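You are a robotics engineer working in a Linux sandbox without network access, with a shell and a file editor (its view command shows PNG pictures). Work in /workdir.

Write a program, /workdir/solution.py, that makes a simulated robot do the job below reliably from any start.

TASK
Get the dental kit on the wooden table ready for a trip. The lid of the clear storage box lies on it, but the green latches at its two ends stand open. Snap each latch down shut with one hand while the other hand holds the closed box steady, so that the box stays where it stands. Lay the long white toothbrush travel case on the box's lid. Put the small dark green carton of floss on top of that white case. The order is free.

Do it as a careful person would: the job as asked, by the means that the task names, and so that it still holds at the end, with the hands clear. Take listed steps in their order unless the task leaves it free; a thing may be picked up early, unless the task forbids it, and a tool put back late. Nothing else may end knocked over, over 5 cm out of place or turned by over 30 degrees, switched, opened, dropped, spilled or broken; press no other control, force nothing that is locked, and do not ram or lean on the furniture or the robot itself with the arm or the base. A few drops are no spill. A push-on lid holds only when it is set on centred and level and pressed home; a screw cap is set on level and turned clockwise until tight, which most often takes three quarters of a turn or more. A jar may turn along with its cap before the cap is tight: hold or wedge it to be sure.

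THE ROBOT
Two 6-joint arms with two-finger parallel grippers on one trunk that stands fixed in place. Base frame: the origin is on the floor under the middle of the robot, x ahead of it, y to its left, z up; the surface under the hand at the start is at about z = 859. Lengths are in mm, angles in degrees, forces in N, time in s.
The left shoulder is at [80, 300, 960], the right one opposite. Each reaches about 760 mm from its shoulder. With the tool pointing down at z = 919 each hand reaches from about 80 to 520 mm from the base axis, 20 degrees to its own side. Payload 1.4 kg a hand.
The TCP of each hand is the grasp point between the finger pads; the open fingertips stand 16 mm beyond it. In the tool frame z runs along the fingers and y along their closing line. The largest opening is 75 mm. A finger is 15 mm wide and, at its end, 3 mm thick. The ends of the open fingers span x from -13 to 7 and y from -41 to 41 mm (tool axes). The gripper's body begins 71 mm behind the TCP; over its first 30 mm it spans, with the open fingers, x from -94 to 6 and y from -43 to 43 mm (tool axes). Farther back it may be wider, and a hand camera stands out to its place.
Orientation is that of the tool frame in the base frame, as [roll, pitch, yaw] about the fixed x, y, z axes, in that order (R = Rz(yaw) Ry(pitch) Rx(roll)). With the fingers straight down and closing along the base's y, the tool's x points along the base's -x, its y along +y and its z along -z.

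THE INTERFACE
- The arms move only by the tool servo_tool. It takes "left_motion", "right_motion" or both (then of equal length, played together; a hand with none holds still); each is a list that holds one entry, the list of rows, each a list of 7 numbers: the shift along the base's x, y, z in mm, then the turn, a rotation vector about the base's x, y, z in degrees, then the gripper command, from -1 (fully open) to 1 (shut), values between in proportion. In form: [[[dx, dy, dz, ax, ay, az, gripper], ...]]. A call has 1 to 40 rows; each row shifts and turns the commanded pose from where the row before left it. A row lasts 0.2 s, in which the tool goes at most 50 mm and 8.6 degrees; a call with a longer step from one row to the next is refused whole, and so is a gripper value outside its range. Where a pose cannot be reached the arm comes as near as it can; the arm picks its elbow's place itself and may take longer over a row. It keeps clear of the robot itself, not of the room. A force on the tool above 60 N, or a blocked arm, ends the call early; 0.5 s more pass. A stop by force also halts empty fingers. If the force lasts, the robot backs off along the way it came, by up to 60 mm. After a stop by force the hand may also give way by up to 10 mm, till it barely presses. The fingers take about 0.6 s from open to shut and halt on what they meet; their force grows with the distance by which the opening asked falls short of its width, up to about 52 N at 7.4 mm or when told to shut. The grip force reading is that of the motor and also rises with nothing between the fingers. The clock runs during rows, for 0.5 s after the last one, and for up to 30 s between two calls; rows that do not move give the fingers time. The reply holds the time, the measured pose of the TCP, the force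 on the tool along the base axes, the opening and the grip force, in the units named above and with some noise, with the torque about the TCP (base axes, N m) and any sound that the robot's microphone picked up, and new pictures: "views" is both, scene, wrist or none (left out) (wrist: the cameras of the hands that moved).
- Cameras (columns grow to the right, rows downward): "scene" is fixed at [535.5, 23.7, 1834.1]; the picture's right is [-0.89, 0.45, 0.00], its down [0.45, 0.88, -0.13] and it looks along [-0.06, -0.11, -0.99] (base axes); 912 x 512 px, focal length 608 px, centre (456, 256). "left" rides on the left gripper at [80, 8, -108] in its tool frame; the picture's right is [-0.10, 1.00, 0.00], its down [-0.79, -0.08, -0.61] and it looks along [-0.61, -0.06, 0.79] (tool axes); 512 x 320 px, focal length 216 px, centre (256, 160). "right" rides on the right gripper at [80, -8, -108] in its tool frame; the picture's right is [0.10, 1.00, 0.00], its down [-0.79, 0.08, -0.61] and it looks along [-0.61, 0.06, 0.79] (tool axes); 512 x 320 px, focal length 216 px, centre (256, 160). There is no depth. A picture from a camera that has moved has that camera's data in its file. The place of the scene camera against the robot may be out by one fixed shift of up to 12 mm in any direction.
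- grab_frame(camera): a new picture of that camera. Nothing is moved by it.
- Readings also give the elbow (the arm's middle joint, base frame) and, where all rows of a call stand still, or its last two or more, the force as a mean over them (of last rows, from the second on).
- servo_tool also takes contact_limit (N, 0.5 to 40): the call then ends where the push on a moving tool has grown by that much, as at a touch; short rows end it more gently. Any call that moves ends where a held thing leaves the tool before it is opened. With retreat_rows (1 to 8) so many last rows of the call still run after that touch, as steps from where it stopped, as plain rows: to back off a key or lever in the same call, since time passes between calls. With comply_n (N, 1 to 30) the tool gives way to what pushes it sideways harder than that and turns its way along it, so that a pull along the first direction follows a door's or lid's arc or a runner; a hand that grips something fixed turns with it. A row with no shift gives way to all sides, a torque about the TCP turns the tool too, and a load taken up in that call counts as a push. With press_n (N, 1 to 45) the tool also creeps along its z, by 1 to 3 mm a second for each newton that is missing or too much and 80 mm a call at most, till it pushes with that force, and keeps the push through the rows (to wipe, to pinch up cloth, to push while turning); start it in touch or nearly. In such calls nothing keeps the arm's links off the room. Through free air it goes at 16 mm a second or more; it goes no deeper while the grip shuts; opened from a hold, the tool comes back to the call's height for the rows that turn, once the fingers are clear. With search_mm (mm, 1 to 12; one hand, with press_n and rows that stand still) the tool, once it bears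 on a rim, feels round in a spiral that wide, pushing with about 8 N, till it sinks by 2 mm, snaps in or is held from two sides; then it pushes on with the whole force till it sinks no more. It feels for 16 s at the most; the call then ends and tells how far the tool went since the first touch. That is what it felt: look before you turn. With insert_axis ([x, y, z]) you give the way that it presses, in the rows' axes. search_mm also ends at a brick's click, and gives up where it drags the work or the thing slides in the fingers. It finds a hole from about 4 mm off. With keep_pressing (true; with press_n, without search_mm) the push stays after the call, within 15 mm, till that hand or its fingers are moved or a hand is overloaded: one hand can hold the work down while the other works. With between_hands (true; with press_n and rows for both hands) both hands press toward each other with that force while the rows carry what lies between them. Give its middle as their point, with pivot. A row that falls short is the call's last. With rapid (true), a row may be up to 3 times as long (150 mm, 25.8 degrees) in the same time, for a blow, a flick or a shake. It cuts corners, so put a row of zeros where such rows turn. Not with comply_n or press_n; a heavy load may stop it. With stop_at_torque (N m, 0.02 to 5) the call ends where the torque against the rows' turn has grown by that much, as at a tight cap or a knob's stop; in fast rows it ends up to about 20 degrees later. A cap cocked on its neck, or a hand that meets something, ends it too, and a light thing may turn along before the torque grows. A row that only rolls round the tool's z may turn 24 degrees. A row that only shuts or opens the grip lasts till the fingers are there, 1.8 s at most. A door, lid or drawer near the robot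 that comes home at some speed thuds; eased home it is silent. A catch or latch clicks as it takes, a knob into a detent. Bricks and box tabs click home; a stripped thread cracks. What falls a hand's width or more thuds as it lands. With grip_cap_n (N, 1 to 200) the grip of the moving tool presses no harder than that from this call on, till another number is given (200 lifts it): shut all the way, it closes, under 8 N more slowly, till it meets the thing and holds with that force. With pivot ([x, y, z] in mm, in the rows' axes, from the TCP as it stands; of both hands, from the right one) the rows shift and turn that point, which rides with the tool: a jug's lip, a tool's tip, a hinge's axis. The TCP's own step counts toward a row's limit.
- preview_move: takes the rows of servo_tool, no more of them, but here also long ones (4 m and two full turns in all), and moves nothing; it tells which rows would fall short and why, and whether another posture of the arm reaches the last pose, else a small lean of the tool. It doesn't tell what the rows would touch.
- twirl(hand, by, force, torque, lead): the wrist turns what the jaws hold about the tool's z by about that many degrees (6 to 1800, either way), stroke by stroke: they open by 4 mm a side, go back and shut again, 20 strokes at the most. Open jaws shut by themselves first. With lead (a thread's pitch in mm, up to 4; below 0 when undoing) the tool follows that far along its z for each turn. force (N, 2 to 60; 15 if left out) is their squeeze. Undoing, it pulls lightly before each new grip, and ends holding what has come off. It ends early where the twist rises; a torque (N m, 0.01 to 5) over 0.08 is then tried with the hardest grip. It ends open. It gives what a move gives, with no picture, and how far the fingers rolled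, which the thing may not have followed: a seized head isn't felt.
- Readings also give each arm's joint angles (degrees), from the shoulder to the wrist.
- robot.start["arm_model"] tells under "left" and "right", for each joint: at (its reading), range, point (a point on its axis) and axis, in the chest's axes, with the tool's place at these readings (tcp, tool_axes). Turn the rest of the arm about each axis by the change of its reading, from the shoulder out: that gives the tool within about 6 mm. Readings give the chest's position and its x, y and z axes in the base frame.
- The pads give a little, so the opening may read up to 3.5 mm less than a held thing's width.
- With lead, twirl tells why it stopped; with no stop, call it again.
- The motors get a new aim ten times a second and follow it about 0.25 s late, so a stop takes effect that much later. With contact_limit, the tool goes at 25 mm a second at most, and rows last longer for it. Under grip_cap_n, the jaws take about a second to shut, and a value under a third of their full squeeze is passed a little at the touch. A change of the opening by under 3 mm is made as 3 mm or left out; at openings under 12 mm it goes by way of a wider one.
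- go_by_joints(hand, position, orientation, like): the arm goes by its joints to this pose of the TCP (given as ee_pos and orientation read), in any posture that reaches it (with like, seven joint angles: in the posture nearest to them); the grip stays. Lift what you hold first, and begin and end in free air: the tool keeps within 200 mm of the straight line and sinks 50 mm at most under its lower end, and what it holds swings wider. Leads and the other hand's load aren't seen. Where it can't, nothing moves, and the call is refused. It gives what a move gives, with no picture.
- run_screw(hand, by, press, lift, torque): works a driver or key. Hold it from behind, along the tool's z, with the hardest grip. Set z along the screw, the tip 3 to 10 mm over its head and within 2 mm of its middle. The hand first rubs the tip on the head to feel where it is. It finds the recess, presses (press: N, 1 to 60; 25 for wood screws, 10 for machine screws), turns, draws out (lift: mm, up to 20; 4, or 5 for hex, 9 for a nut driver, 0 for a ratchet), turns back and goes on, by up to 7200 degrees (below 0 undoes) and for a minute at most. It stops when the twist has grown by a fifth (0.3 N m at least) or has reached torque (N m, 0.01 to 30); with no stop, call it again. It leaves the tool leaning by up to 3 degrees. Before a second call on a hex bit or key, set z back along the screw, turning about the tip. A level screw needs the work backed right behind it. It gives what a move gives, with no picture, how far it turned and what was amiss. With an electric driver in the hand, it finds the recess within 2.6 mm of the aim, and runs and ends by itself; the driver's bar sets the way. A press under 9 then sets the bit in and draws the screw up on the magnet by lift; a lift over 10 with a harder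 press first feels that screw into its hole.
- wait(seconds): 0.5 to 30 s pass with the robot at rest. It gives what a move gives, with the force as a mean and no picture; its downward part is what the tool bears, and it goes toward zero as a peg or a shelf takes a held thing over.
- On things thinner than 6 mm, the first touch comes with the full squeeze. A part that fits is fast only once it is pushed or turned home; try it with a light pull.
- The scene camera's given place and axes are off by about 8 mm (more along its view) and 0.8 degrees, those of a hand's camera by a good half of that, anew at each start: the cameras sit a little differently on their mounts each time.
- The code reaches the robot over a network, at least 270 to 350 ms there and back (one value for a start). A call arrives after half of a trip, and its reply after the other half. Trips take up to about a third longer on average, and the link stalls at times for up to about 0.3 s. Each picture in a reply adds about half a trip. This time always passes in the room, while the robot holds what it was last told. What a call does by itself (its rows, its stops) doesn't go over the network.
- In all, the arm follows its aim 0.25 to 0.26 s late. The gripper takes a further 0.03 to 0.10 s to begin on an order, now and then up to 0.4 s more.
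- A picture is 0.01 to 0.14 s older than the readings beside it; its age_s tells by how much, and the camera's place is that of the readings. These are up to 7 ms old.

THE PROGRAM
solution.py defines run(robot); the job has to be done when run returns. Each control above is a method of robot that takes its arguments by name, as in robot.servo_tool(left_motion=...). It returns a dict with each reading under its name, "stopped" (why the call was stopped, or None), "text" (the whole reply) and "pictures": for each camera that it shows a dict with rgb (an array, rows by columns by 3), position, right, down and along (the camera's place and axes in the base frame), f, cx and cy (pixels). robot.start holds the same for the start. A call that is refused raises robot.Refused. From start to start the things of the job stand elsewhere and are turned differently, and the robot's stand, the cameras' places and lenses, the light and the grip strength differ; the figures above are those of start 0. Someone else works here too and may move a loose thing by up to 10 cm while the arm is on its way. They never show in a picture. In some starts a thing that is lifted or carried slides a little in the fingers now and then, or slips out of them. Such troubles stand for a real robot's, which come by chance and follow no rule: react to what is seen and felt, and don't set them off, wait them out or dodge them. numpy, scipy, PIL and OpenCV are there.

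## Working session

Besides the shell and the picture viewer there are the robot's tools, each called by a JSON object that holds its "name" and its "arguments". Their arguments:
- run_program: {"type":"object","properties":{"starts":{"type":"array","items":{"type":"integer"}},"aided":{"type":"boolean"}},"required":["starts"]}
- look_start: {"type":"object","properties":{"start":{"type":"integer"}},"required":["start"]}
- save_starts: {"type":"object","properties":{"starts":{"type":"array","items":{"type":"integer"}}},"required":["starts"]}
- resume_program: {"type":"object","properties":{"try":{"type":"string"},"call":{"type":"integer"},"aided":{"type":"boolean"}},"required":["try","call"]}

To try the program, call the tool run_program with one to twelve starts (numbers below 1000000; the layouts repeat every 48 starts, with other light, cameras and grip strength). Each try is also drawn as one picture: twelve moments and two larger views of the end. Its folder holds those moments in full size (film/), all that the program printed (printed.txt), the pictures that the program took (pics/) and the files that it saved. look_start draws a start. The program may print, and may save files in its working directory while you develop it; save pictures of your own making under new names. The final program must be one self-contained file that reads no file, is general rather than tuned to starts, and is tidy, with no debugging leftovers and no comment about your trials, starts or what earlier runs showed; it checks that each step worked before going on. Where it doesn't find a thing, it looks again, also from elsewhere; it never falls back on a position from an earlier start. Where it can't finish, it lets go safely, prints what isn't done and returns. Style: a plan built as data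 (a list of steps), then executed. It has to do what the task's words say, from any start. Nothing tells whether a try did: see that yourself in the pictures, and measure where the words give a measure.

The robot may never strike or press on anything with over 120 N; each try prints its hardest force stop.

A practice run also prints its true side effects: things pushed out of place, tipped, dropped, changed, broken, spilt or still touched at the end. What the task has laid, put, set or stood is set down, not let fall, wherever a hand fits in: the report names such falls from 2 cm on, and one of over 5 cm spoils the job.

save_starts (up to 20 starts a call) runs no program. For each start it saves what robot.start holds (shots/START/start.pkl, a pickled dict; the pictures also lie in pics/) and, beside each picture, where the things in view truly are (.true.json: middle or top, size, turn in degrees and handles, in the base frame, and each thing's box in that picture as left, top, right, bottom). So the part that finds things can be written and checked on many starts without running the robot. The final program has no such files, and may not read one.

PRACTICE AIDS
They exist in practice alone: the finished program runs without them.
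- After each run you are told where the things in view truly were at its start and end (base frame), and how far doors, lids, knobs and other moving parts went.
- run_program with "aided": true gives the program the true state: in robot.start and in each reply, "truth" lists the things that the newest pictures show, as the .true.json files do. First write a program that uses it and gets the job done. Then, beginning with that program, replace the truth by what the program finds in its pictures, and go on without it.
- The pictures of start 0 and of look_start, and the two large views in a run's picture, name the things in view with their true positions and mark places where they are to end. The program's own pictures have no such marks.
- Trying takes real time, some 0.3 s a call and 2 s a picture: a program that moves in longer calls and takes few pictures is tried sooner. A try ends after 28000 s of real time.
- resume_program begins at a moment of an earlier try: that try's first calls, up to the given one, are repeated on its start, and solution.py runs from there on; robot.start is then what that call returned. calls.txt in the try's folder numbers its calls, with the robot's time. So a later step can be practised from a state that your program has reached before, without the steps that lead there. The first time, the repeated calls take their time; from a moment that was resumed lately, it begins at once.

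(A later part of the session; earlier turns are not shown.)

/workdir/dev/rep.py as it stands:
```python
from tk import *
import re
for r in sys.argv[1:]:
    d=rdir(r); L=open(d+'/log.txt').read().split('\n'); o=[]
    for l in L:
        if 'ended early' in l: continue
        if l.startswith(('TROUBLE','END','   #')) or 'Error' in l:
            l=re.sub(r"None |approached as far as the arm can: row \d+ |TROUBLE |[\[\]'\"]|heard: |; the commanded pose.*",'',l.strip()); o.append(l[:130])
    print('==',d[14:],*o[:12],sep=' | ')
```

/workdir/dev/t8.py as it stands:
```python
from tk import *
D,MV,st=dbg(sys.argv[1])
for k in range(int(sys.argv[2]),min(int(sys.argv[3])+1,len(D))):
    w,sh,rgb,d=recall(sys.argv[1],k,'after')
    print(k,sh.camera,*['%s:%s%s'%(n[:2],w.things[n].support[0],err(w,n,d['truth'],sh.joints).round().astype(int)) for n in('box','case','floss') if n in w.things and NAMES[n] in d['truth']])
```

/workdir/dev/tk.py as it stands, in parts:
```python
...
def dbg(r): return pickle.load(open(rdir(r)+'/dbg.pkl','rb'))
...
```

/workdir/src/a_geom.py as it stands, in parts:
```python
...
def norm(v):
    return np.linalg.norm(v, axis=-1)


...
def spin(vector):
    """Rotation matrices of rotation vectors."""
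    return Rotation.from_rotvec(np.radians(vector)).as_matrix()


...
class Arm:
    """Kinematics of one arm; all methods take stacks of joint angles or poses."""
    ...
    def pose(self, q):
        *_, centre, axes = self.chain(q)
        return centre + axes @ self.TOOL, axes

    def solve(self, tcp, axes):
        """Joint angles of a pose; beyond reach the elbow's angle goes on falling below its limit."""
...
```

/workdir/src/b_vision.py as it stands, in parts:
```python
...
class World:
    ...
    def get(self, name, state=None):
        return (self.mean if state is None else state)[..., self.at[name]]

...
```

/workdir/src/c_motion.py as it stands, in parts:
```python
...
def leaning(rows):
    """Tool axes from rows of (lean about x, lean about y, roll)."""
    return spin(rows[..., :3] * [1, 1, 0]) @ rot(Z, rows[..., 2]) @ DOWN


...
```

```bash
cd /workdir/dev && python3 rep.py 055:80 055:120 055:115 055:57 055:102; grep -h "fingers\|width" ../runs/055_start{80,120,115,57}/log.txt | tr -s ' ' | tr '\n' ';' | cut -c1-3500; echo; awk '/shut_latch/{f=1} f' ../runs/055_start102/log.txt | head -90 | cut -c1-170
```

```text
== | 055_start80 | #31 click | #50 click | END #110 cpu 38
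== | 055_start120 | #32 click | #54 click | END #110 cpu 40
== | 055_start115 | #31 click | #52 click | the case is not seen where it was #60 | END #115 cpu 43
== | 055_start57 | #35 click | #55 click | the case is not seen where it was #70 | END #127 cpu 44
== | 055_start102 | #34 click | the finger slides off the latch #55 | the box is nowhere to be seen #160 | the box is nowhere to be seen #164 | the box is nowhere to be seen #166 | the box is nowhere to be seen #168 | the box is nowhere to be seen #170 | the box is nowhere to be seen #172 | the box is nowhere to be seen #174 | the case is not in its place #176 | the case is not in its place #178 | the case is not in its place #180
 fingers 0 48.6 16.8; width 48.6 16.8 #65; width 48.6 16.2 #66; width 48.6 16.6 #68; width 48.6 16.2 #73; width 48.6 16.3 #74; fingers 70.6 70.6 0.0; fingers 36.1 36.5 0.0; fingers 30.6 30.5 0.0; fingers 34.6 34.6 0.0; fingers 28.7 28.8 2.3; fingers 33.1 32.8 0.0; fingers 26.9 28.2 7.8; width 28.2 7.8 #95; width 28.2 7.8 #96; width 28.2 7.5 #98; width 28.1 7.3 #103; width 28.1 7.0 #104; fingers 50.1 50.2 0.0; fingers 0 50.6 14.4; width 50.6 14.4 #70; width 50.6 14.6 #71; width 50.6 14.6 #73; width 50.6 13.8 #77; width 50.6 13.9 #78; fingers 72.6 72.7 0.0; fingers 36.5 36.1 0.1; fingers 30.2 30.4 0.7; fingers 35.0 35.5 0.0; fingers 29.6 30.2 4.2; fingers 33.5 33.2 0.1; fingers 27.3 29.0 10.7; width 29.0 10.7 #96; width 29.0 11.1 #97; width 29.0 10.7 #99; width 29.0 9.8 #103; width 28.6 8.8 #104; fingers 50.6 50.6 0.0; fingers 0 50.9 13.0; width 50.9 13.0 #73; width 50.9 13.2 #74; width 50.8 13.0 #76; width 50.7 12.5 #81; width 50.5 15.6 #82; fingers 72.5 72.5 0.1; fingers 36.4 36.0 0.1; fingers 30.1 30.0 0.0; fingers 34.9 35.0 0.0; fingers 29.1 29.0 0.0; fingers 33.4 33.0 0.1; fingers 27.1 27.9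 5.1; width 27.9 5.1 #100; width 27.9 5.1 #101; width 27.9 5.0 #103; width 27.9 4.4 #108; width 27.9 4.6 #109; fingers 49.9 49.9 0.1; fingers 0 50.8 14.5; width 50.8 14.5 #85; width 50.8 14.9 #86; width 50.8 14.1 #88; width 50.4 14.0 #92; width 50.4 13.5 #93; fingers 72.4 72.4 0.0; fingers 52.5 52.8 0.1; fingers 46.9 46.9 0.5; fingers 51.0 50.8 0.1; fingers 44.9 45.5 3.3; fingers 49.5 49.3 0.0; fingers 43.4 45.1 17.1; width 45.1 17.1 #113; width 45.1 17.1 #114; width 45.1 17.1 #116; width 45.1 17.1 #120; width 45.1 17.1 #121; fingers 67.1 66.8 0.0;

shut_latch ('latch A',) #15 cpu 6
   plan latch A left right 0 [-52.4 -31.7  35.5  -5.7] [  21.4  -12.9  -12.3   -4.7 -186. ]
   12 observe #19 left [['box']] [-1.2 -2.2  3.1] bo 93/92/0 bo 91/93/0 lo 79/75/1 te 71/68/0 te 71/68/0 te 71/68/0 te 71/68/0 te 71/68/0 
   13 observe #21 right [] [-0.7 -2.   0.4] bo 85/95/2 lo 93/75/1 ca 83/83/1 
   go left #22 err [0.3 1.6 0.3] F [-4.7  1.   0.2]
   14 observe #23 left [] [ 0.1  0.7 -2.5] bo 96/92/1 lo 96/80/0 te 67/70/1 te 67/70/1 te 67/70/1 te 67/70/1 te 67/70/1 
   go right #24 err [-1.7  1.2  1.3] F [7.6 1.  3.5]
   go left #28 err [0.  0.  0.8] F [-1.6  1.6  0.9]
   go left #29 err [ 3.3  1.4 11.2] F [ 6.3 -0.7  0.4]
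   go left #31 err [ 2.2  4.1 -5.4] F [ 8.8 -1.6 -1.1]
   push #32 [ -7.4   3.5 -31. ] [2 8 2] [  -8.  -192.7   -7.9] [ 0  1 27]
   push #33 [ -7.7   2.4 -31.5] [ 7 11  1] [  -8.4 -193.7   -7.6] [ 0  1 30]
   #34 None ['heard: click']
   push #34 [ -9.8  -3.8 -35.6] [-7  1  0] [  -8.2 -195.3   -7.8] [ 1  1 29]
   go left #36 err [-0.8 -0.5  2.1] F [-9.9  1.9  0.1]
   go left #37 err [ 1.1 -1.1 -5.1] F [10.1 -1.7  0.4]
   go right #38 err [-0.7  0.6  1.3] F [-7.  -1.2 -2. ]
shut_latch ('latch B',) #38 cpu 15
   plan latch B right left 0 [  22.2  -18.7 -107.7   -0.7] [ -46.8  -15.2  -37.8   38.5 -115.1]
   15 observe #42 right [['box']] [-0.4  2.3  1.4] bo 86/92/2 bo 98/91/0 ca 100/91/2 te!48/70/2 te!55/69/1 te!48/70/2 te!57/69/1 te!52/71/3 
   16 observe #44 left [] [ 0.2 -0.3  0.1] bo 91/86/0 
   go right #45 err [-0.9 -1.1 -1.7] F [-0.1 -1.9  2. ]
   17 observe #46 right [] [ 0.6 -1.6  0.7] bo 98/92/0 ca 100/90/0 te 61/86/0 te 64/86/0 te 61/86/0 te 61/86/0 te 61/86/0 
   go left #47 err [ 0.8 -2.2  4.3] F [ 6.8 -3.4  1.1]
   go right #50 err [-1.1 -0.6 -2.4] F [-4.2  0.3 -1.8]
   go right #51 err [-0.5 -1.5 -1.6] F [ 1.2 -0.8  1.8]
   go right #52 err [-3.7 -3.3 -4. ] F [-3.7 -1.2  0.4]
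   push #53 [  0.7   9.1 -25.4] [0 7 0] [  46.  -110.8   -1.5] [ 3  1 20]
   push #54 [  0.9   7.4 -28.4] [ 1  6 -2] [  51.7 -104.9   -1.7] [ 4  0 23]
   push #55 [  0.2 -16.5  -9.8] [-2 -2  0] [129.1 -40.3 -19. ] [10  6 22]
TROUBLE the finger slides off the latch #55
   go right #57 err [-0.7 -0.5  1.4] F [ 4.3  0.2 -0.8]
   go right #58 err [-0.5 -0.3  0.5] F [-0.8  0.8 -2.2]
   go left #59 err [-0.   0.1 -0.4] F [-11.1   5.2  -3.3]
make_safe () #59 cpu 24
   go left #61 err [-0.1  0.1  4.2] F [-1.8  1.1 -2.6]
   go right #62 err [-1.   1.5  3.3] F [ 1.2 -0.2 -0.3]
shut_latch ('latch B',) #64 cpu 24
search ('box',) #64 cpu 24
   18 observe #65 scene [{'case', 'box', 'lozenges', 'tester', 'floss'}]  lo 71/84/0 lo 70/85/0 fl 95/83/3 fl 95/83/0 ca 98/95/6 ca 98/95/0 te 96/70/0 te 96/70/0 
   19 find #65 scene ['box']  False
   20 observe #67 left [{'box'}] [2.1 0.5 2. ] lo 100/68/1 fl 95/75/1 
   21 find #67 left ['box'] [0. 0. 0.] False
   22 observe #70 right [{'box'}] [-1.5 -0.7 -1.5] bo!0/0/0 bo!0/0/0 bo!0/0/0 bo!0/0/0 bo!0/0/0 bo!0/0/0 lo!9/0/1 lo!9/0/1 lo!9/0/1 lo!32/0/6 lo!9/0/1 ca 98/94/0 
   23 find #70 right ['box'] [0. 0. 0.] False
   24 observe #73 left [{'box'}] [-0.  -0.7  1. ] bo!3/0/1 bo!2/0/1 bo!3/0/1 bo!2/0/1 bo!2/0/1 bo!6/0/4 lo 96/82/1 te!58/54/0 te!58/55/0 te!58/55/0 te!58/55/0 
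   25 find #73 left ['box'] [0. 0. 0.] bo 96/94/0 bo 96/94/0 False
   26 observe #76 right [{'box'}] [0.5 0.3 0.6] ca 100/95/0 te 67/56/0 te 67/56/0 te 67/56/0 te 67/56/0 te 67/56/0 
   27 find #76 right ['box'] [0. 0. 0.] bo 86/86/1 bo 86/87/0 False
   28 observe #79 left [{'box'}] [-1.4  0.8 -2.6] lo 100/68/0 fl 100/66/0 
   29 find #79 left ['box'] [0. 0. 0.] False
   30 observe #82 right [{'box'}] [0.1 0.1 0.2] bo!1/0/0 bo!1/0/0 bo!1/0/0 bo!1/0/1 bo!1/0/0 bo!1/0/0 lo!18/0/0 lo!18/0/0 lo!36/0/11 lo!15/0/0 lo!15/0/0 
   31 find #82 right ['box'] [0. 0. 0.] False
   32 observe #85 left [{'box'}] [3.1 0.2 3.9] bo!16/4/3 bo!14/14/5 bo!16/4/3 bo!12/15/5 bo!16/4/3 bo!18/17/1 lo 96/78/2 fl 93/70/0 
   33 find #85 left ['box'] [0. 0. 0.] False
   34 observe #88 right [{'box'}] [-1.9  0.4 -0.5] bo!1/0/0 bo!4/0/2 bo!1/0/0 bo!4/0/2 bo!1/0/0 bo!31/35/11 ca 100/94/0 te 66/52/2 te 66/52/2 te 66/52/2 te 66/52/2 te 66/
   35 find #88 right ['box'] [0. 0. 0.] False
   36 observe #91 left [{'box'}] [-1.1  0.9 -1.6] lo 100/67/0 fl 93/77/0 
   37 find #91 left ['box'] [0. 0. 0.] False
   38 observe #94 right [{'box'}] [ 0.4 -0.8 -0.2] bo!0/0/0 bo!0/0/0 bo!0/0/0 bo!0/0/0 bo!0/0/0 bo!0/0/0 lo!7/0/1 lo!7/0/1 lo!7/0/1 lo!7/0/1 lo!7/0/1 ca 98/94/0 
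   39 find #94 right ['box'] [0. 0. 0.] False
   40 observe #97 left [{'box'}] [-0.5 -0.4  1.1] bo!3/0/1 bo!3/0/1 bo!0/0/0 bo!3/0/0 bo!3/0/1 bo!14/17/4 lo 96/84/0 te 67/54/1 te 67/54/1 te 67/54/1 te 67/54/1 
   41 find #97 left ['box'] [0. 0. 0.] bo 100/94/0 bo 100/94/0 False
   42 observe #100 right [{'box'}] [0.2 0.7 0.1] lo!3/0/0 lo!3/0/0 lo!6/0/0 lo!6/0/0 lo!3/0/0 ca 97/79/0 te 62/68/1 te 62/68/1 te 62/68/1 te 62/68/1 te 62/68/1 
   43 find #100 right ['box'] [0. 0. 0.] False
   44 observe #103 left [{'box'}] [-0.2  1.  -1.4] lo 100/72/0 fl 98/70/0 te!21/8/0 te!21/8/0 te!21/8/0 
   45 find #103 left ['box'] [0. 0. 0.] False
   46 observe #106 right [{'box'}] [-0.3 -0.6  0.3] bo!0/0/0 bo!0/0/0 bo!0/0/0 bo!0/0/0 bo!0/0/0 bo!14/0/0 fl 100/54/0 ca 92/83/1 
   47 find #106 right ['box'] [0. 0. 0.] False
   48 observe #109 left [{'box'}] [ 2.3 -0.7  2.6] bo!2/0/0 bo!2/0/0 bo!7/0/0 bo!2/0/0 bo!4/0/0 bo!7/0/0 lo 100/79/1 fl 84/74/0 
   49 find #109 left ['box'] [0. 0. 0.] False
   50 observe #112 right [{'box'}] [ 0.2  0.5 -0. ] bo!1/0/2 bo!1/0/2 bo!0/0/0 bo!2/0/2 bo!0/0/0 bo!12/15/10 ca 100/92/0 te 71/57/0 te 71/57/0 te 71/57/0 te 71/57/0 te 71
   51 find #112 right ['box'] [0. 0. 0.] False
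   52 observe #115 left [{'box'}] [-1.2  0.7 -1.8] lo 100/66/0 fl 95/78/0 
   53 find #115 left ['box'] [0. 0. 0.] False
   54 observe #118 right [{'box'}] [-0.4 -0.1 -1.1] bo!0/0/0 bo!0/0/0 bo!0/0/0 bo!0/0/0 bo!0/0/0 lo!11/0/2 lo!38/0/6 lo!11/0/2 lo!38/0/6 lo!9/0/2 ca 100/94/0 
   55 find #118 right ['box'] [0. 0. 0.] False
   56 observe #121 left [{'box'}] [-0.3 -0.1  1.8] bo!0/0/0 bo!0/0/0 bo!0/0/0 bo!0/0/0 bo!0/0/0 bo!8/0/4 lo 96/83/0 te 61/60/1 te 61/60/1 te 61/60/1 te 61/60/1 te 61/60/1
   57 find #121 left ['box'] [0. 0. 0.] bo 96/94/0 bo 96/94/0 False
   58 observe #124 right [{'box'}] [0.4 0.5 1. ] lo!12/0/2 lo!17/0/2 lo!12/0/2 lo!18/0/2 lo!12/0/1 ca 100/85/0 te 68/63/1 te 68/63/1 te 68/63/1 te 68/63/1 te 68/63/1 
   59 find #124 right ['box'] [0. 0. 0.] False
   60 observe #127 left [{'box'}] [-0.3  1.3 -1.9] lo 72/70/0 lo 72/69/0 lo 75/69/0 lo 74/71/0 lo 72/70/0 fl 100/69/0 
   61 find #127 left ['box'] [0. 0. 0.] False
   62 observe #130 right [{'box'}] [-0.5 -0.6 -0.7] bo!0/0/0 bo!0/0/0 bo!0/0/0 bo!0/0/0 bo!0/0/0 bo!14/0/0 fl 100/54/0 ca 86/83/0 
   63 find #130 right ['box'] [0. 0. 0.] False
   64 observe #133 left [{'box'}] [ 2.2 -0.9  2.6] lo 100/77/1 fl 80/77/0 
   65 find #133 left ['box'] [0. 0. 0.] False
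   66 observe #136 right [{'box'}] [0.5 0.8 0.5] bo!3/0/2 bo!4/0/2 bo!0/0/0 bo!4/0/2 bo!0/0/0 bo!45/57/16 ca 100/94/0 te 64/54/0 te 64/54/0 te 64/54/0 te 64/54/0 te 64/54
   67 find #136 right ['box'] [0. 0. 0.] False
   68 observe #139 left [{'box'}] [-0.9  0.5 -1.5] lo 100/68/0 fl 98/78/0 
```

```bash
cd /workdir/dev && cat pu.sh; sh pu.sh 039:102 | cut -c1-150 | tail -8; cat > t74.py <<'E'
from tk import *
r=sys.argv[1]; h=sys.argv[2]; D,MV,S=dbg(r); arm=Arm(h,S)
q0=np.delete(np.array(S[h+'_joint angles'],float),2); p,R=arm.pose(q0)
print(arm.low,arm.high)
for n,kw,rep in MV:
    path=[]
    if kw.get('hand')==h: p,R=np.array(kw['position']),Rotation.from_euler('xyz',kw['orientation'],degrees=True).as_matrix()
    for row in np.array(kw.get(h+'_motion',[[]])[0]):
        p=p+row[:3]; R=spin(row[3:6])@R; path.append((p,R))
    if int(sys.argv[3])<=n<=int(sys.argv[4]):
        q=np.delete(np.array(rep[h+'_joint angles'],float),2)
        pk=max(path+[(p,R)],key=lambda x:norm(x[0]-arm.pose(q)[0]))
        print(n,len(path),'q',q,'cmd-q',arm.solve(p,R)-q,'peak',arm.solve(*pk),'tcp',arm.pose(q)[0],'F',np.array(rep[h+'_force']))
E
python3 t74.py 055:102 left 47 56
```

```text
for r in "$@"; do echo "== $r"; grep -E "^shut_latch|plan latch|push #|TROUBLE|click" ../runs/$(echo $r | sed 's/:/_start/')/log.txt | grep -v "^shut_latch\|None" | sed 's/  */ /g; s/\[ /[/g; s/ push //; s/; the commanded.*//' | cut -c1-130; done
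 plan latch A left right 0 [-51.5 -30.7 36.3 -8.4] [5.7 -23.1 -80.4 -10.7 -179.9]
#31 [-10.4 5. -22.8] [-5 5 -1] [-15.1 -186.6 -8.9] [0 0 25]
#32 [-13.7 2.5 -31.1] [3 9 1] [-14.7 -187.7 -8.6] [1 2 25]
#33 [-14.8 -2.6 -32.5] [-4 5 -1] [-16.1 -188.4 -8.5] [2 0 27]
 plan latch B right left 0 [22.3 -18. -107.7 -0.9] [-55.8 -11.8 -47.9 31.3 -134.7]
#52 [-0.2 9.1 -26.9] [2 7 0] [37.9 -131.3 -1.2] [2 1 21]
#53 [-0.8 7.2 -28.2] [-2 4 0] [37.8 -131.6 -1. ] [0 -1 22]
#54 [-0.4 3.3 -30.5] [3 4 -3] [38.7 -131.3 -1.8] [0 0 22]
[-148.   -88.    21.8  -88.     2.  -118. ] [173. 118. 175.  88. 178. 118.]
47 7 q [30.6 51.4 48.3 36.1 60.7  2.3] cmd-q [ 0.1 -0.6  0.9 -0.1 -0.2 -0.4] peak [30.7 54.9 32.5 48.8 60.8  1.9] tcp [532.9 -75.9 955.4] F [ 6.8 -3.4  1.1]
48 6 q [30.5 51.  49.5 36.1 60.7  2.3] cmd-q [ 0.1  3.3  0.7  5.2  2.6 -0.7] peak [30.6 54.3 50.2 41.3 63.3  1.6] tcp [530.5 -73.3 951.7] F [ 7.3 -3.7  9.2]
49 8 q [30.5 51.  50.2 36.6 60.4  2.5] cmd-q [ 0.   6.7  3.6 11.   6.3 -1.8] peak [30.5 57.7 53.8 47.6 66.7  0.7] tcp [526.5 -72.  946.5] F [ 1.9 -1.8 14.9]
50 0 q [30.5 51.  50.2 36.6 60.4  2.5] cmd-q [ 0.   6.7  3.6 11.   6.3 -1.8] peak [30.5 57.7 53.8 47.6 66.7  0.7] tcp [526.5 -72.  946.5] F [ 2.1 -0.8 15.6]
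51 0 q [30.5 51.  50.2 36.6 60.4  2.5] cmd-q [ 0.   6.7  3.6 11.   6.3 -1.8] peak [30.5 57.7 53.8 47.6 66.7  0.7] tcp [526.5 -72.  946.5] F [ 0.9 -1.1 15.7]
52 0 q [30.5 51.  50.2 36.6 60.4  2.5] cmd-q [ 0.   6.7  3.6 11.   6.3 -1.8] peak [30.5 57.7 53.8 47.6 66.7  0.7] tcp [526.5 -72.  946.5] F [ 1.6 -1.6 16.3]
53 7 q [30.6 51.6 49.7 37.5 60.3  2.5] cmd-q [ 0.1  8.9  6.7 15.2  8.4 -2.2] peak [30.7 60.5 56.4 52.7 68.7  0.3] tcp [524.3 -72.1 942.1] F [-2.9  1.7 20.3]
54 17 q [30.7 50.9 51.1 37.7 59.1  3.4] cmd-q [ 0.   9.6  5.3 15.   9.6 -3.1] peak [33.6 66.5 59.4 63.2 67.9  0.4] tcp [516.4 -72.8 941.5] F [-2.9  2.3 22.6]
55 19 q [33.2 52.  52.9 55.5 47.8  2.8] cmd-q [-2.5  8.5  3.5 -2.8 20.9 -2.5] peak [35.8 65.9 61.  63.8 63.2  2.1] tcp [420.1 -70.9 918.3] F [-11.5   1.6  22.4]
56 4 q [33.5 51.6 53.2 55.7 47.3  1.7] cmd-q [-0.3  6.   2.9  2.3 11.1 -1.5] peak [31.4 59.8 56.3 54.  66.1  0.3] tcp [416.5 -72.3 920.5] F [ 1.6 -1.  16.6]
```

View /workdir/runs/055_start102/film.png

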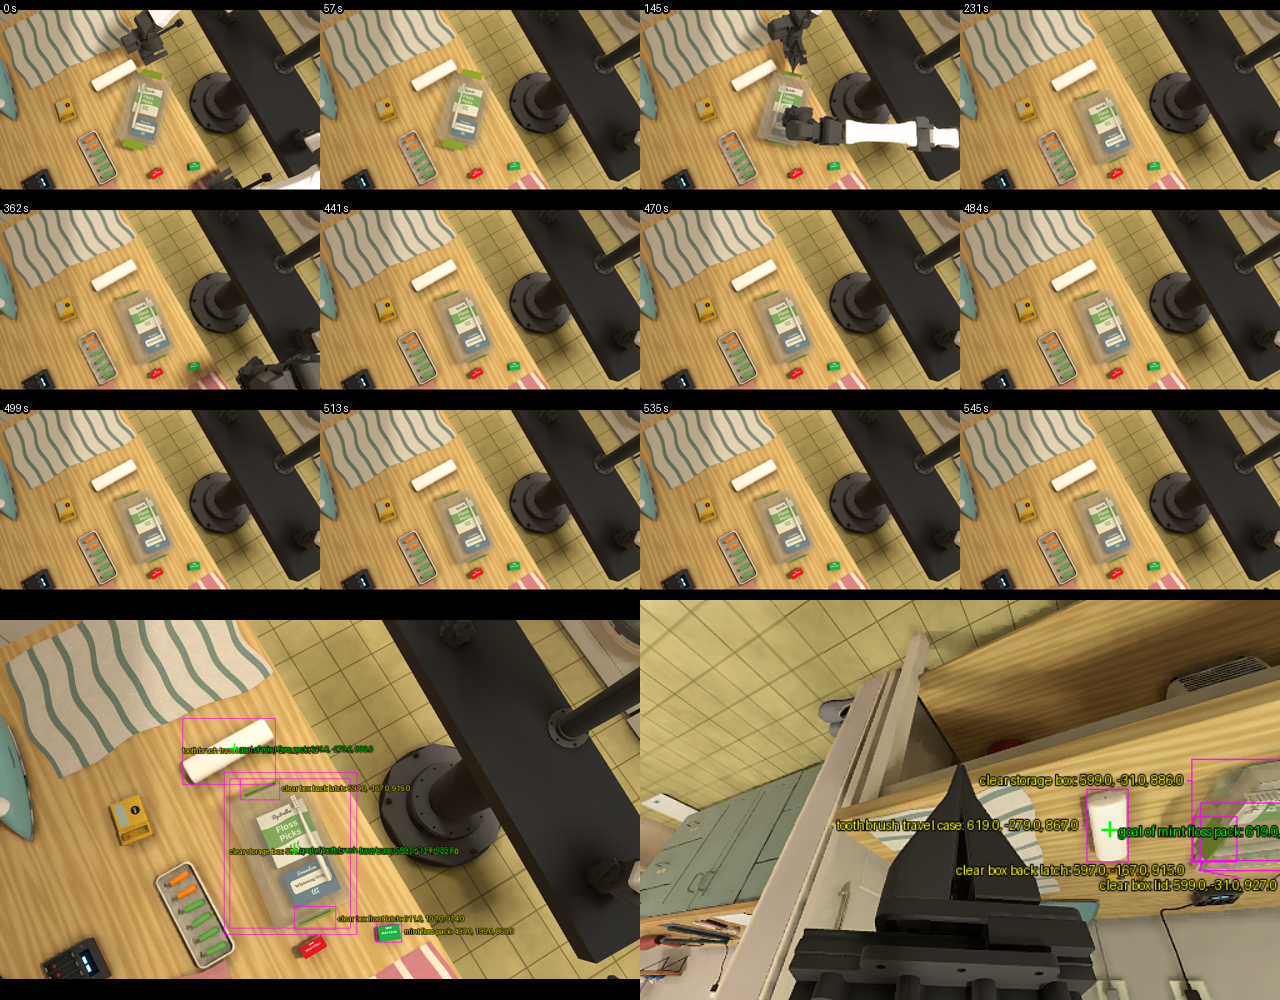

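```bash
cd /workdir/dev && cat > t75.py <<'E'
from tk import *
import re
rows=[]
for f in sorted(glob.glob('../runs/0[3-9]*/log.txt')):
    run=f.split('/')[2].replace('_start',':')
    if int(run[:3])<int(sys.argv[1]): continue
    cur=None
    for l in open(f):
        v=[np.array(x.split(),float) for x in re.findall(r'\[([-\d.e+ ]+)\]',l)]
        if 'plan latch' in l: cur=dict(run=run,who=l.split()[2:6],hold=v[1],P=[]); rows.append(cur)
        elif 'push #' in l and cur: cur['P'].append(v)
out=[]
for c in rows:
    if len(c['P'])<2: continue
    H=np.array([p[2] for p in c['P']]); d=np.diff(H,axis=0)[:,:2]; n=-leaning(c['hold'])[2]
    out.append((norm(H[-1,:2]-H[0,:2]),'%s %s n%d dn(tool) %5.2f %5.2f lean %2.0f at %4.0f %4.0f tot %s'%(c['run'],c['who'][0]+c['who'][2][0],len(H),n[0],n[1],np.degrees(np.arccos(n[2])),*c['hold'][3:],H[-1,:2]-H[0,:2]),np.degrees(np.arccos(n[2])),len(H),norm(d)))
print(len(out))
for o in sorted(out,key=lambda o:-o[0])[:22]: print(o[1],o[4])
print()
for o in sorted(out,key=lambda o:-o[2])[:25]: print(o[1])
E
python3 t75.py 33
```

```text
83
055:102 Bl n3 dn(tool)  0.63  0.43 lean 49 at   38 -115 tot [83.1 70.5] [  8.2 100.8]
034:101 Ar n4 dn(tool) -0.12 -0.19 lean 13 at   -2 -168 tot [ 0.3 -4.1] [1.4 0.3 2.5]
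040:121 Ar n3 dn(tool) -0.28 -0.26 lean 22 at  -18 -194 tot [ 0.1 -3.9] [1.5 2.4]
039:114 Ar n4 dn(tool) -0.06 -0.17 lean 10 at   -0 -166 tot [-0.3 -3.8] [1.2 0.6 3. ]
034:107 Bl n5 dn(tool) -0.26 -0.18 lean 18 at   22 -188 tot [ 0.9 -3.5] [1.4 0.6 0.7 1.3]
039:116 Ar n4 dn(tool) -0.30  0.20 lean 21 at  -22 -196 tot [ 1.8 -2.8] [1.3 1.4 1.4]
034:98 Bl n3 dn(tool) -0.07  0.39 lean 23 at    9 -176 tot [-1.3 -2.9] [0.7 2.5]
040:81 Bl n4 dn(tool) -0.37  0.41 lean 33 at   18 -130 tot [ 1.4 -2.6] [0.7 0.8 1.5]
033:75 Bl n3 dn(tool) -0.17  0.25 lean 18 at   10 -172 tot [ 0.2 -2.8] [0.6 2.4]
040:120 Bl n4 dn(tool) -0.19  0.28 lean 20 at    9 -194 tot [-0.2 -2.8] [0.9 0.6 1.9]
055:102 Ar n3 dn(tool)  0.14 -0.40 lean 25 at   -5 -186 tot [-0.2 -2.6] [1.1 1.6]
034:102 Ar n3 dn(tool) -0.03 -0.42 lean 25 at   -9 -175 tot [ 1.  -2.4] [0.4 2.2]
034:98 Ar n3 dn(tool) -0.18 -0.31 lean 21 at  -10 -197 tot [ 0.6 -2.5] [0.7 1.9]
055:120 Bl n4 dn(tool) -0.17  0.29 lean 20 at   10 -194 tot [-0.8 -2.3] [0.3 1.9 0.7]
039:110 Ar n3 dn(tool)  0.03 -0.37 lean 22 at   -9 -189 tot [-1.2 -2.1] [1.1 1.3]
040:120 Ar n3 dn(tool)  0.02 -0.29 lean 17 at   -3 -168 tot [ 0.9 -2.2] [1.2 1.2]
033:57 Bl n2 dn(tool) -0.04  0.32 lean 19 at    9 -172 tot [-2. -1.] [2.2]
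040:122 Ar n4 dn(tool) -0.31  0.16 lean 20 at  -21 -188 tot [ 0.2 -2.2] [0.5 1.3 0.5]
034:102 Bl n3 dn(tool) -0.23  0.59 lean 39 at   36 -137 tot [ 0.6 -2.1] [1.6 0.5]
040:119 Ar n3 dn(tool) -0.13 -0.32 lean 20 at   -7 -194 tot [ 0.8 -2. ] [2.2 0.4]
055:57 Bl n2 dn(tool) -0.05  0.31 lean 18 at   11 -172 tot [ 1.9 -0.8] [2.1]
034:106 Ar n2 dn(tool) -0.06 -0.24 lean 14 at   -1 -168 tot [ 1.3 -1.6] [2.1]

039:102 Bl n3 dn(tool)  0.73  0.42 lean 57 at   31 -135 tot [0.8 0. ]
033:59 Ar n3 dn(tool) -0.01 -0.81 lean 54 at   -4 -132 tot [-0.3 -1.7]
034:107 Ar n2 dn(tool) -0.01 -0.79 lean 53 at   -8 -124 tot [-1.  -1.4]
055:102 Bl n3 dn(tool)  0.63  0.43 lean 49 at   38 -115 tot [83.1 70.5]
034:105 Ar n2 dn(tool) -0.11 -0.73 lean 48 at  -16 -119 tot [-0.1 -0.5]
033:57 Ar n4 dn(tool) -0.16 -0.72 lean 47 at  -14 -118 tot [-0.1 -0.8]
034:99 Bl n2 dn(tool) -0.12  0.72 lean 47 at   17 -135 tot [-0.3 -1.1]
039:116 Bl n3 dn(tool) -0.54  0.41 lean 43 at   22 -112 tot [-0.3 -0.7]
040:122 Bl n4 dn(tool) -0.51  0.41 lean 41 at   20  -92 tot [ 0.2 -1.7]
034:102 Bl n3 dn(tool) -0.23  0.59 lean 39 at   36 -137 tot [ 0.6 -2.1]
033:76 Bl n2 dn(tool) -0.25  0.58 lean 39 at   14 -139 tot [ 0.4 -0.3]
040:117 Ar n4 dn(tool) -0.45 -0.41 lean 38 at  -23  -95 tot [-1.3 -1.5]
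039:99 Bl n2 dn(tool) -0.44  0.42 lean 37 at   24 -117 tot [-0.3 -1.5]
039:109 Br n3 dn(tool) -0.40 -0.43 lean 36 at   -5  -90 tot [-0.5 -1.7]
055:57 Ar n4 dn(tool) -0.42 -0.41 lean 36 at  -16 -101 tot [-0.1 -0.8]
039:105 Ar n2 dn(tool) -0.41 -0.40 lean 35 at  -19 -105 tot [0. 0.]
039:57 Ar n4 dn(tool) -0.39 -0.40 lean 34 at  -17 -101 tot [ 0.4 -0.9]
034:104 Ar n2 dn(tool) -0.27 -0.49 lean 34 at   -9 -135 tot [ 0.2 -0.1]
039:110 Bl n4 dn(tool) -0.37  0.41 lean 34 at   22 -122 tot [ 1.2 -1.3]
040:81 Bl n4 dn(tool) -0.37  0.41 lean 33 at   18 -130 tot [ 1.4 -2.6]
055:105 Ar n2 dn(tool) -0.37 -0.41 lean 33 at  -20  -99 tot [0.1 0. ]
040:83 Al n3 dn(tool) -0.25  0.41 lean 29 at    0  -90 tot [ 0.4 -1.1]
034:97 Ar n2 dn(tool) -0.31 -0.37 lean 28 at  -27 -220 tot [-0.4 -0.9]
034:100 Bl n2 dn(tool) -0.13  0.44 lean 27 at   14 -166 tot [-0.3 -0.5]
055:102 Ar n3 dn(tool)  0.14 -0.40 lean 25 at   -5 -186 tot [-0.2 -2.6]
```

```bash
cd /workdir/dev && awk '/put \(.floss/{f=1} f' ../runs/055_start105/log.txt | head -75 | sed 's/\(\(ca\|te\|lo\|bo\)[ !][0-9/]* \)\1*/\1/g' | cut -c1-190; python3 t8.py 055:105 27 42 | cut -c1-120
```

```text
put ('floss', 'case') #83 cpu 33
   plan ('left', 'floss', 'case', 0) 69 [ -28.5    7.1    6.3    0.     0.     8.3 -159. ]
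   plan ('left', 'floss', 'case', 1) 85 [-23.5 -11.2  -3.6  -0.8   0.   10.6 193.4]
   plan ('left', 'floss', 'case', 2) 64 [  23.4   -6.3    6.7   -4.3    0.     4.  -171.8]
   29 observe #86 left [['floss']] [-0.8  0.7  2.3] fi 98/92/0 lo 70/68/0 lo 68/68/0 lo 70/68/0 fl 95/94/0 fl 95/94/0 fl 66/90/1 fl 64/94/0 
   go left #87 err [-0.2  0.3 -1.9] F [10.   3.8  2.4]
   30 observe #88 left [['floss']] [ 0.2  0.3 -0.5] fi 98/93/0 lo 70/74/0 fl 100/91/1 fl 100/91/0 fl 62/87/1 fl 66/89/0 
   go left #89 err [ 0.4  0.7 -0.2] F [-0.7  0.2  1.4]
   31 observe #90 left [['floss']] [0.  0.7 1.6] fi 93/94/0 lo 100/84/2 fl 91/85/2 fl 96/88/0 fl 79/89/1 fl 79/87/0 
   fingers 52.4 52.2 0.1
   fingers 46.3 47.7 7.5
   width 47.7 7.5 #92
   go left #93 err [-0.6  1.8 -5.9] F [ 0.5  0.4 -1.9]
   width 47.7 7.4 #93
   32 observe #94 scene [['case']]  bo 93/74/0 lo 88/90/0 fl 68/79/1 ca 93/96/0 
   #95 stopped in row 7 (left hand): the held thing left the tool; the commanded pose is now the measured one ['stopped in row 7 (left hand): the held thing left the tool; the commanded pose
TROUBLE a move ended early (stopped in row 7 (left hand): the held thing left the tool; the commanded pose is now the measured one) #95
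make_safe () #95 cpu 39
release ('left', 'floss', 'table') #97 cpu 39
   fingers 68.2 68.1 0.1
   go left #99 err [-0.8 -0.9 -5.3] F [ 1.5 -0.2 -0.9]
put ('floss', 'case') #100 cpu 39
search ('floss', 'case') #100 cpu 39
   33 observe #101 scene [{'floss', 'lozenges', 'case', 'tester', 'box'}]  bo 93/73/0 lo!74/13/0 lo 61/26/3 fl!12/0/0 fl 91/81/6 ca 93/96/0 
   34 find #101 scene ['lozenges']  False
   35 find #101 scene ['tester']  False
   plan ('left', 'floss', 'case', 0) 73 [ -40.4    3.4    9.5   -0.3    0.    -1.6 -169.8]
   plan ('left', 'floss', 'case', 1) 68 [ -45.3    2.2    1.9    0.2    0.    -0.5 -181. ]
   plan ('left', 'floss', 'case', 2) 64 [  26.2   -4.     6.7    0.1    0.     7.3 -171.8]
   36 observe #104 left [['floss']] [ 0.3 -0.4 -0.5] fi 98/92/0 lo!70/20/1 fl!36/44/10 fl!36/44/10 fl!36/44/10 fl!32/42/8 fl!36/44/10 fl!54/90/3 fl 59/89/3 fl 66/91/3 
   plan ('left', 'floss', 'case', 0) 146 [  -6.2   11.8   13.7   -6.4    0.    55.  -200. ]
   plan ('left', 'floss', 'case', 1) 277 [-23.1   0.5  -4.4  -2.7   0.   36.4 174.2]
   37 observe #107 left [['floss']] [-1.3  2.5 -3.8] bo 84/84/2 lo!48/35/0 lo!45/35/0 lo!55/36/1 lo!46/35/0 lo!55/36/1 fl 83/98/3 fl 70/96/1 fl 76/97/1 fl 87/97/1 
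   go left #108 err [-0.7  0.5 -1. ] F [ 0.5 -0.7  0.7]
   38 observe #109 left [['floss']] [ 0.6 -4.5  0.5] bo 87/84/1 lo 73/45/2 fl!45/94/6 fl!48/94/5 fl!52/94/6 fl!52/94/6 fl!45/94/6 fl!53/91/1 fl 67/93/2 fl 69/92/1 
   go left #110 err [ 1.5  0.2 -0.5] F [ 4.1 -1.3  0.5]
   plan ('left', 'floss', 'case', 0) 47 [ -34.6    3.7    5.4   -0.6    0.     3.  -159.7]
   plan ('left', 'floss', 'case', 1) 184 [-18.7  11.1 -15.3  -1.    0.   32.2 148.6]
   plan ('left', 'floss', 'case', 2) 105 [   4.5   -8.1    8.4   20.6    0.    50.2 -177.9]
   39 observe #113 left [['floss']] [ 1.2 -1.6  0.2] fi 96/87/0 bo 88/85/1 lo 71/70/4 ca!46/54/0 te 65/71/1 te 65/70/1 te 65/71/1 te 65/70/1 te 65/71/1 fl!12/43/0 fl!12/43/0 fl!12/43/0 fl!12
   plan ('left', 'floss', 'case', 0) 42 [ -45.2    2.4    4.    -0.8    0.     3.4 -168.6]
   plan ('left', 'floss', 'case', 1) 135 [ -13.8  -14.8    8.9   -0.1    0.    37.5 -156.8]
   plan ('left', 'floss', 'case', 2) 60 [  16.3   -5.     6.     5.6    0.    43.3 -172.2]
   40 observe #116 left [['floss']] [1.1 3.1 1. ] fi 98/88/0 bo 84/61/1 lo 70/75/1 lo 68/75/1 ca!54/48/0 te 76/67/0 fl 61/85/2 fl 61/85/2 fl 61/85/2 fl 61/85/2 fl 61/85/2 fl 77/92/0 fl 81/91
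TROUBLE the floss does not stay in one place #116
make_safe () #116 cpu 62
   go left #118 err [ 0.2  1.  -2.3] F [7.6 1.2 2.8]
put ('floss', 'case') #119 cpu 62
search ('floss', 'case') #119 cpu 62
   41 observe #120 scene [{'floss', 'lozenges', 'case', 'tester', 'box'}]  bo 95/72/0 bo 94/73/0 lo!55/10/0 lo!71/11/0 fl!0/0/0 fl!18/0/6 ca 95/96/0 
   42 find #120 scene ['lozenges']  False
   43 find #120 scene ['tester']  False
   44 find #120 scene ['floss']  fl 65/61/0 False
   45 observe #122 left [{'floss', 'lozenges', 'tester'}] [-1.5 -0.4 -1.9] fi 97/89/0 bo 88/93/1 ca 73/93/3 lo 79/59/1 lo 77/59/0 fl!0/0/0 fl!0/0/0 fl!0/0/0 fl!0/0/0 fl!0/0/0 fl 64/84/18 fl 
   46 find #122 left ['tester'] [0. 0. 0.] False
   plan ('left', 'floss', 'case', 0) 224 [-16.9  14.1  18.   -5.2   0.   25.6 182.8]
   plan ('left', 'floss', 'case', 1) 25 [ -28.8   -0.1   -0.1   -0.1    0.     4.2 -183. ]
   47 observe #125 left [['floss']] [0.4 0.7 0.7] lo!57/41/1 lo 62/41/1 lo 60/41/1 lo 62/41/1 lo 59/41/1 fl 65/92/2 fl 65/92/2 fl 65/92/2 fl 65/92/2 fl 65/92/2 fl 75/92/1 fl 84/96/2 fl!39/91
   plan ('left', 'floss', 'case', 0) 246 [  -9.7   16.1   16.6   -3.     0.    30.3 -196.6]
   plan ('left', 'floss', 'case', 1) 26 [-26.6  -0.5  -1.3  -0.3   0.   14.5 173.3]
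   48 observe #128 left [['floss']] [ 0.2 -0.5  1.5] lo 65/52/0 fl 74/93/0 fl 74/93/0 fl 73/94/1 fl!53/86/2 
   go left #129 err [0.9 1.7 0.2] F [-8.1  1.3 -2. ]
   49 observe #130 left [['floss']] [-0.   0.2  0.2] lo 67/57/0 fl!0/91/0 fl!0/91/0 fl!0/91/0 fl!0/91/0 fl!0/91/0 fl 60/96/1 fl 79/97/1 fl!29/92/2 
   go left #131 err [0.6 1.3 0.2] F [ 6.6 -1.7  1.6]
   plan ('left', 'floss', 'case', 0) 132 [ -19.7    9.    13.7   -3.3    0.    37.2 -161.3]
   plan ('left', 'floss', 'case', 1) 110 [-21.4  12.8  -9.9  -3.    0.   21.1 150.1]
   50 observe #134 left [['floss']] [-0.3  1.6 -1.4] lo 66/41/1 lo 64/41/0 fl!7/36/0 fl!7/36/0 fl!7/36/0 fl!7/36/0 fl!7/36/0 fl 77/91/0 fl 85/92/1 fl 81/90/1 
   plan ('left', 'floss', 'case', 1) 25 [-29.   -0.   -0.1   0.1   0.    3.  177.4]
   51 observe #137 left [['floss']] [-0.3 -1.1  0.2] lo 71/56/0 fl!6/89/0 fl!6/89/0 fl!6/89/0 fl!6/89/0 fl!6/89/0 fl 75/89/1 fl 76/92/1 fl 67/82/1 
TROUBLE the floss does not stay in one place #137
make_safe () #137 cpu 86
   go left #139 err [-0.5  0.1  1.7] F [-1.9  1.  -2.9]
put ('floss', 'case') #140 cpu 86
search ('floss', 'case') #140 cpu 86
   52 observe #141 scene [{'floss', 'lozenges', 'case', 'tester', 'box'}]  bo 94/73/0 bo 93/73/0 lo!54/10/0 lo!52/11/2 fl!0/0/0 fl!20/0/3 ca 93/96/0 
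27 scene bo:t[0 4 7 0] ca:b[-5  2  1  0] fl:t[-1 -1  3  0]
28 scene bo:t[0 4 7 0] ca:b[-5  2  1  0] fl:t[-1 -1  3  0]
29 left bo:t[0 4 7 0] ca:b[-5  2  1  0] fl:t[-1 -1  2  0]
30 left bo:t[0 4 7 0] ca:b[-5  2  1  0] fl:t[-1 -1  3  0]
31 left bo:t[0 4 7 0] ca:b[-5  2  1  0] fl:t[-2  1  2  0]
32 scene bo:t[0 4 7 0] ca:b[-5  2  1  0] fl:l[0 1 2 0]
33 scene bo:t[0 3 7 0] ca:b[-5  1  1  0] fl:t[ -6  18 -37  -3]
34 scene bo:t[0 3 7 0] ca:b[-5  1  1  0] fl:t[ -6  18 -37  -3]
35 scene bo:t[0 3 7 0] ca:b[-5  1  1  0] fl:t[ -6  18 -37  -3]
36 left bo:t[0 3 7 0] ca:b[-5  1  1  0] fl:t[ 10  -9 -25  -1]
37 left bo:t[0 3 7 0] ca:b[-5  1  1  0] fl:t[ 11 -13 -24  -1]
38 left bo:t[0 3 7 0] ca:b[-5  1  1  0] fl:t[ 19 -39 -38   0]
39 left bo:t[1 2 8 0] ca:b[-4  1  1  0] fl:t[ 18 -88 -37  -1]
40 left bo:t[ 1  2  7 -1] ca:b[-4  1  1  0] fl:t[ 16 -82 -38   5]
41 scene bo:t[ 1  2  7 -1] ca:b[-4  1  1  0] fl:t[ 16 -82 -37   5]
42 scene bo:t[ 1  2  7 -1] ca:b[-4  1  1  0] fl:t[ 16 -82 -37   5]
```

```bash
cd /workdir/dev && for r in 034_start105 039_start105; do echo $r; awk '/put \(.floss/{f=1} f' ../runs/$r/log.txt | grep "width\|TROUBLE\|fingers" | tr -s ' ' | tr '\n' ';' | cut -c1-600; echo; done; cat t4.py | head -30
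```

```text
034_start105
 fingers 0 47.7 6.9; width 47.7 #91; width 47.7 #92; width 47.7 #94; width 47.7 #97; width 47.7 #98; fingers 70 69.6 0.1;

039_start105
 fingers 0 47.7 5.8; width 47.7 #105; width 47.7 #106; width 47.7 #108; width 45.0 #113; width 45.0 #114; fingers 67 66.9 0.1;

from tk import *
def true_world(i):
    s,sh,w=load(i); T=start_truth(i); w.mean[w.at['table']]=T['clear storage box']['foot_top_z'][0]
    for n,k in NAMES.items():
        if k in T:
            t=T[k]; w.lay(n,'table',t['centre'],t['yaw']+(90 if t['size'][0]>t['size'][1] else 0),1)
    return w
if __name__=='__main__':
  for i in map(int,sys.argv[2:]) if len(sys.argv)>2 else range(36):
    w=true_world(i); P=Planner(w); o=[]; t=time.time()
    if 'l' in sys.argv[1]:
      for l in LATCH_END:
        (c,pu),h,f=min(((P.latch_push(h,l,f),h,f) for h in HANDS for f in(0,1,-1)),key=lambda x:x[0][0]); hg=w.hinge(l); q=P.latch_stroke(h,l,f,pu)
        if c>4:o.append('%s %s f%d c%.0f s%.0f z%s x%s q%s'%(hg[0][:2].astype(int),h[0],f,c,pu[3],(np.degrees(np.arcsin(leaning(pu)[:,2]@hg[1]))).astype(int),(np.degrees(np.arcsin(leaning(pu)[:,0]@hg[1]))).astype(int),q[-1].astype(int)))
        if c>4:o.append(P.gaps(h,q[-1],np.vstack(hand_balls(75*abs(f)))).astype(int)); o.append(q[:,2].astype(int))
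    if 't' in sys.argv[1]:
      for n,tg,h in(('case','box','right'),('floss','case','left')):
        (c,r),q=min(((P.transfer(h,n,tg,q),q) for q in((1,3) if n=='case' else range(4))),key=lambda x:x[0][0])
        o.append('%s c%.0f q%d %s'%(n,c,q,r.round().astype(int)))
        b=w.block(tg); w.lay(n,tg,b[0]+b[1][:,:2]@r[4:6],heading(b[1][:,0])+r[6],1)
    print(i,*o,'%.0fs'%(time.time()-t),flush=True)
```

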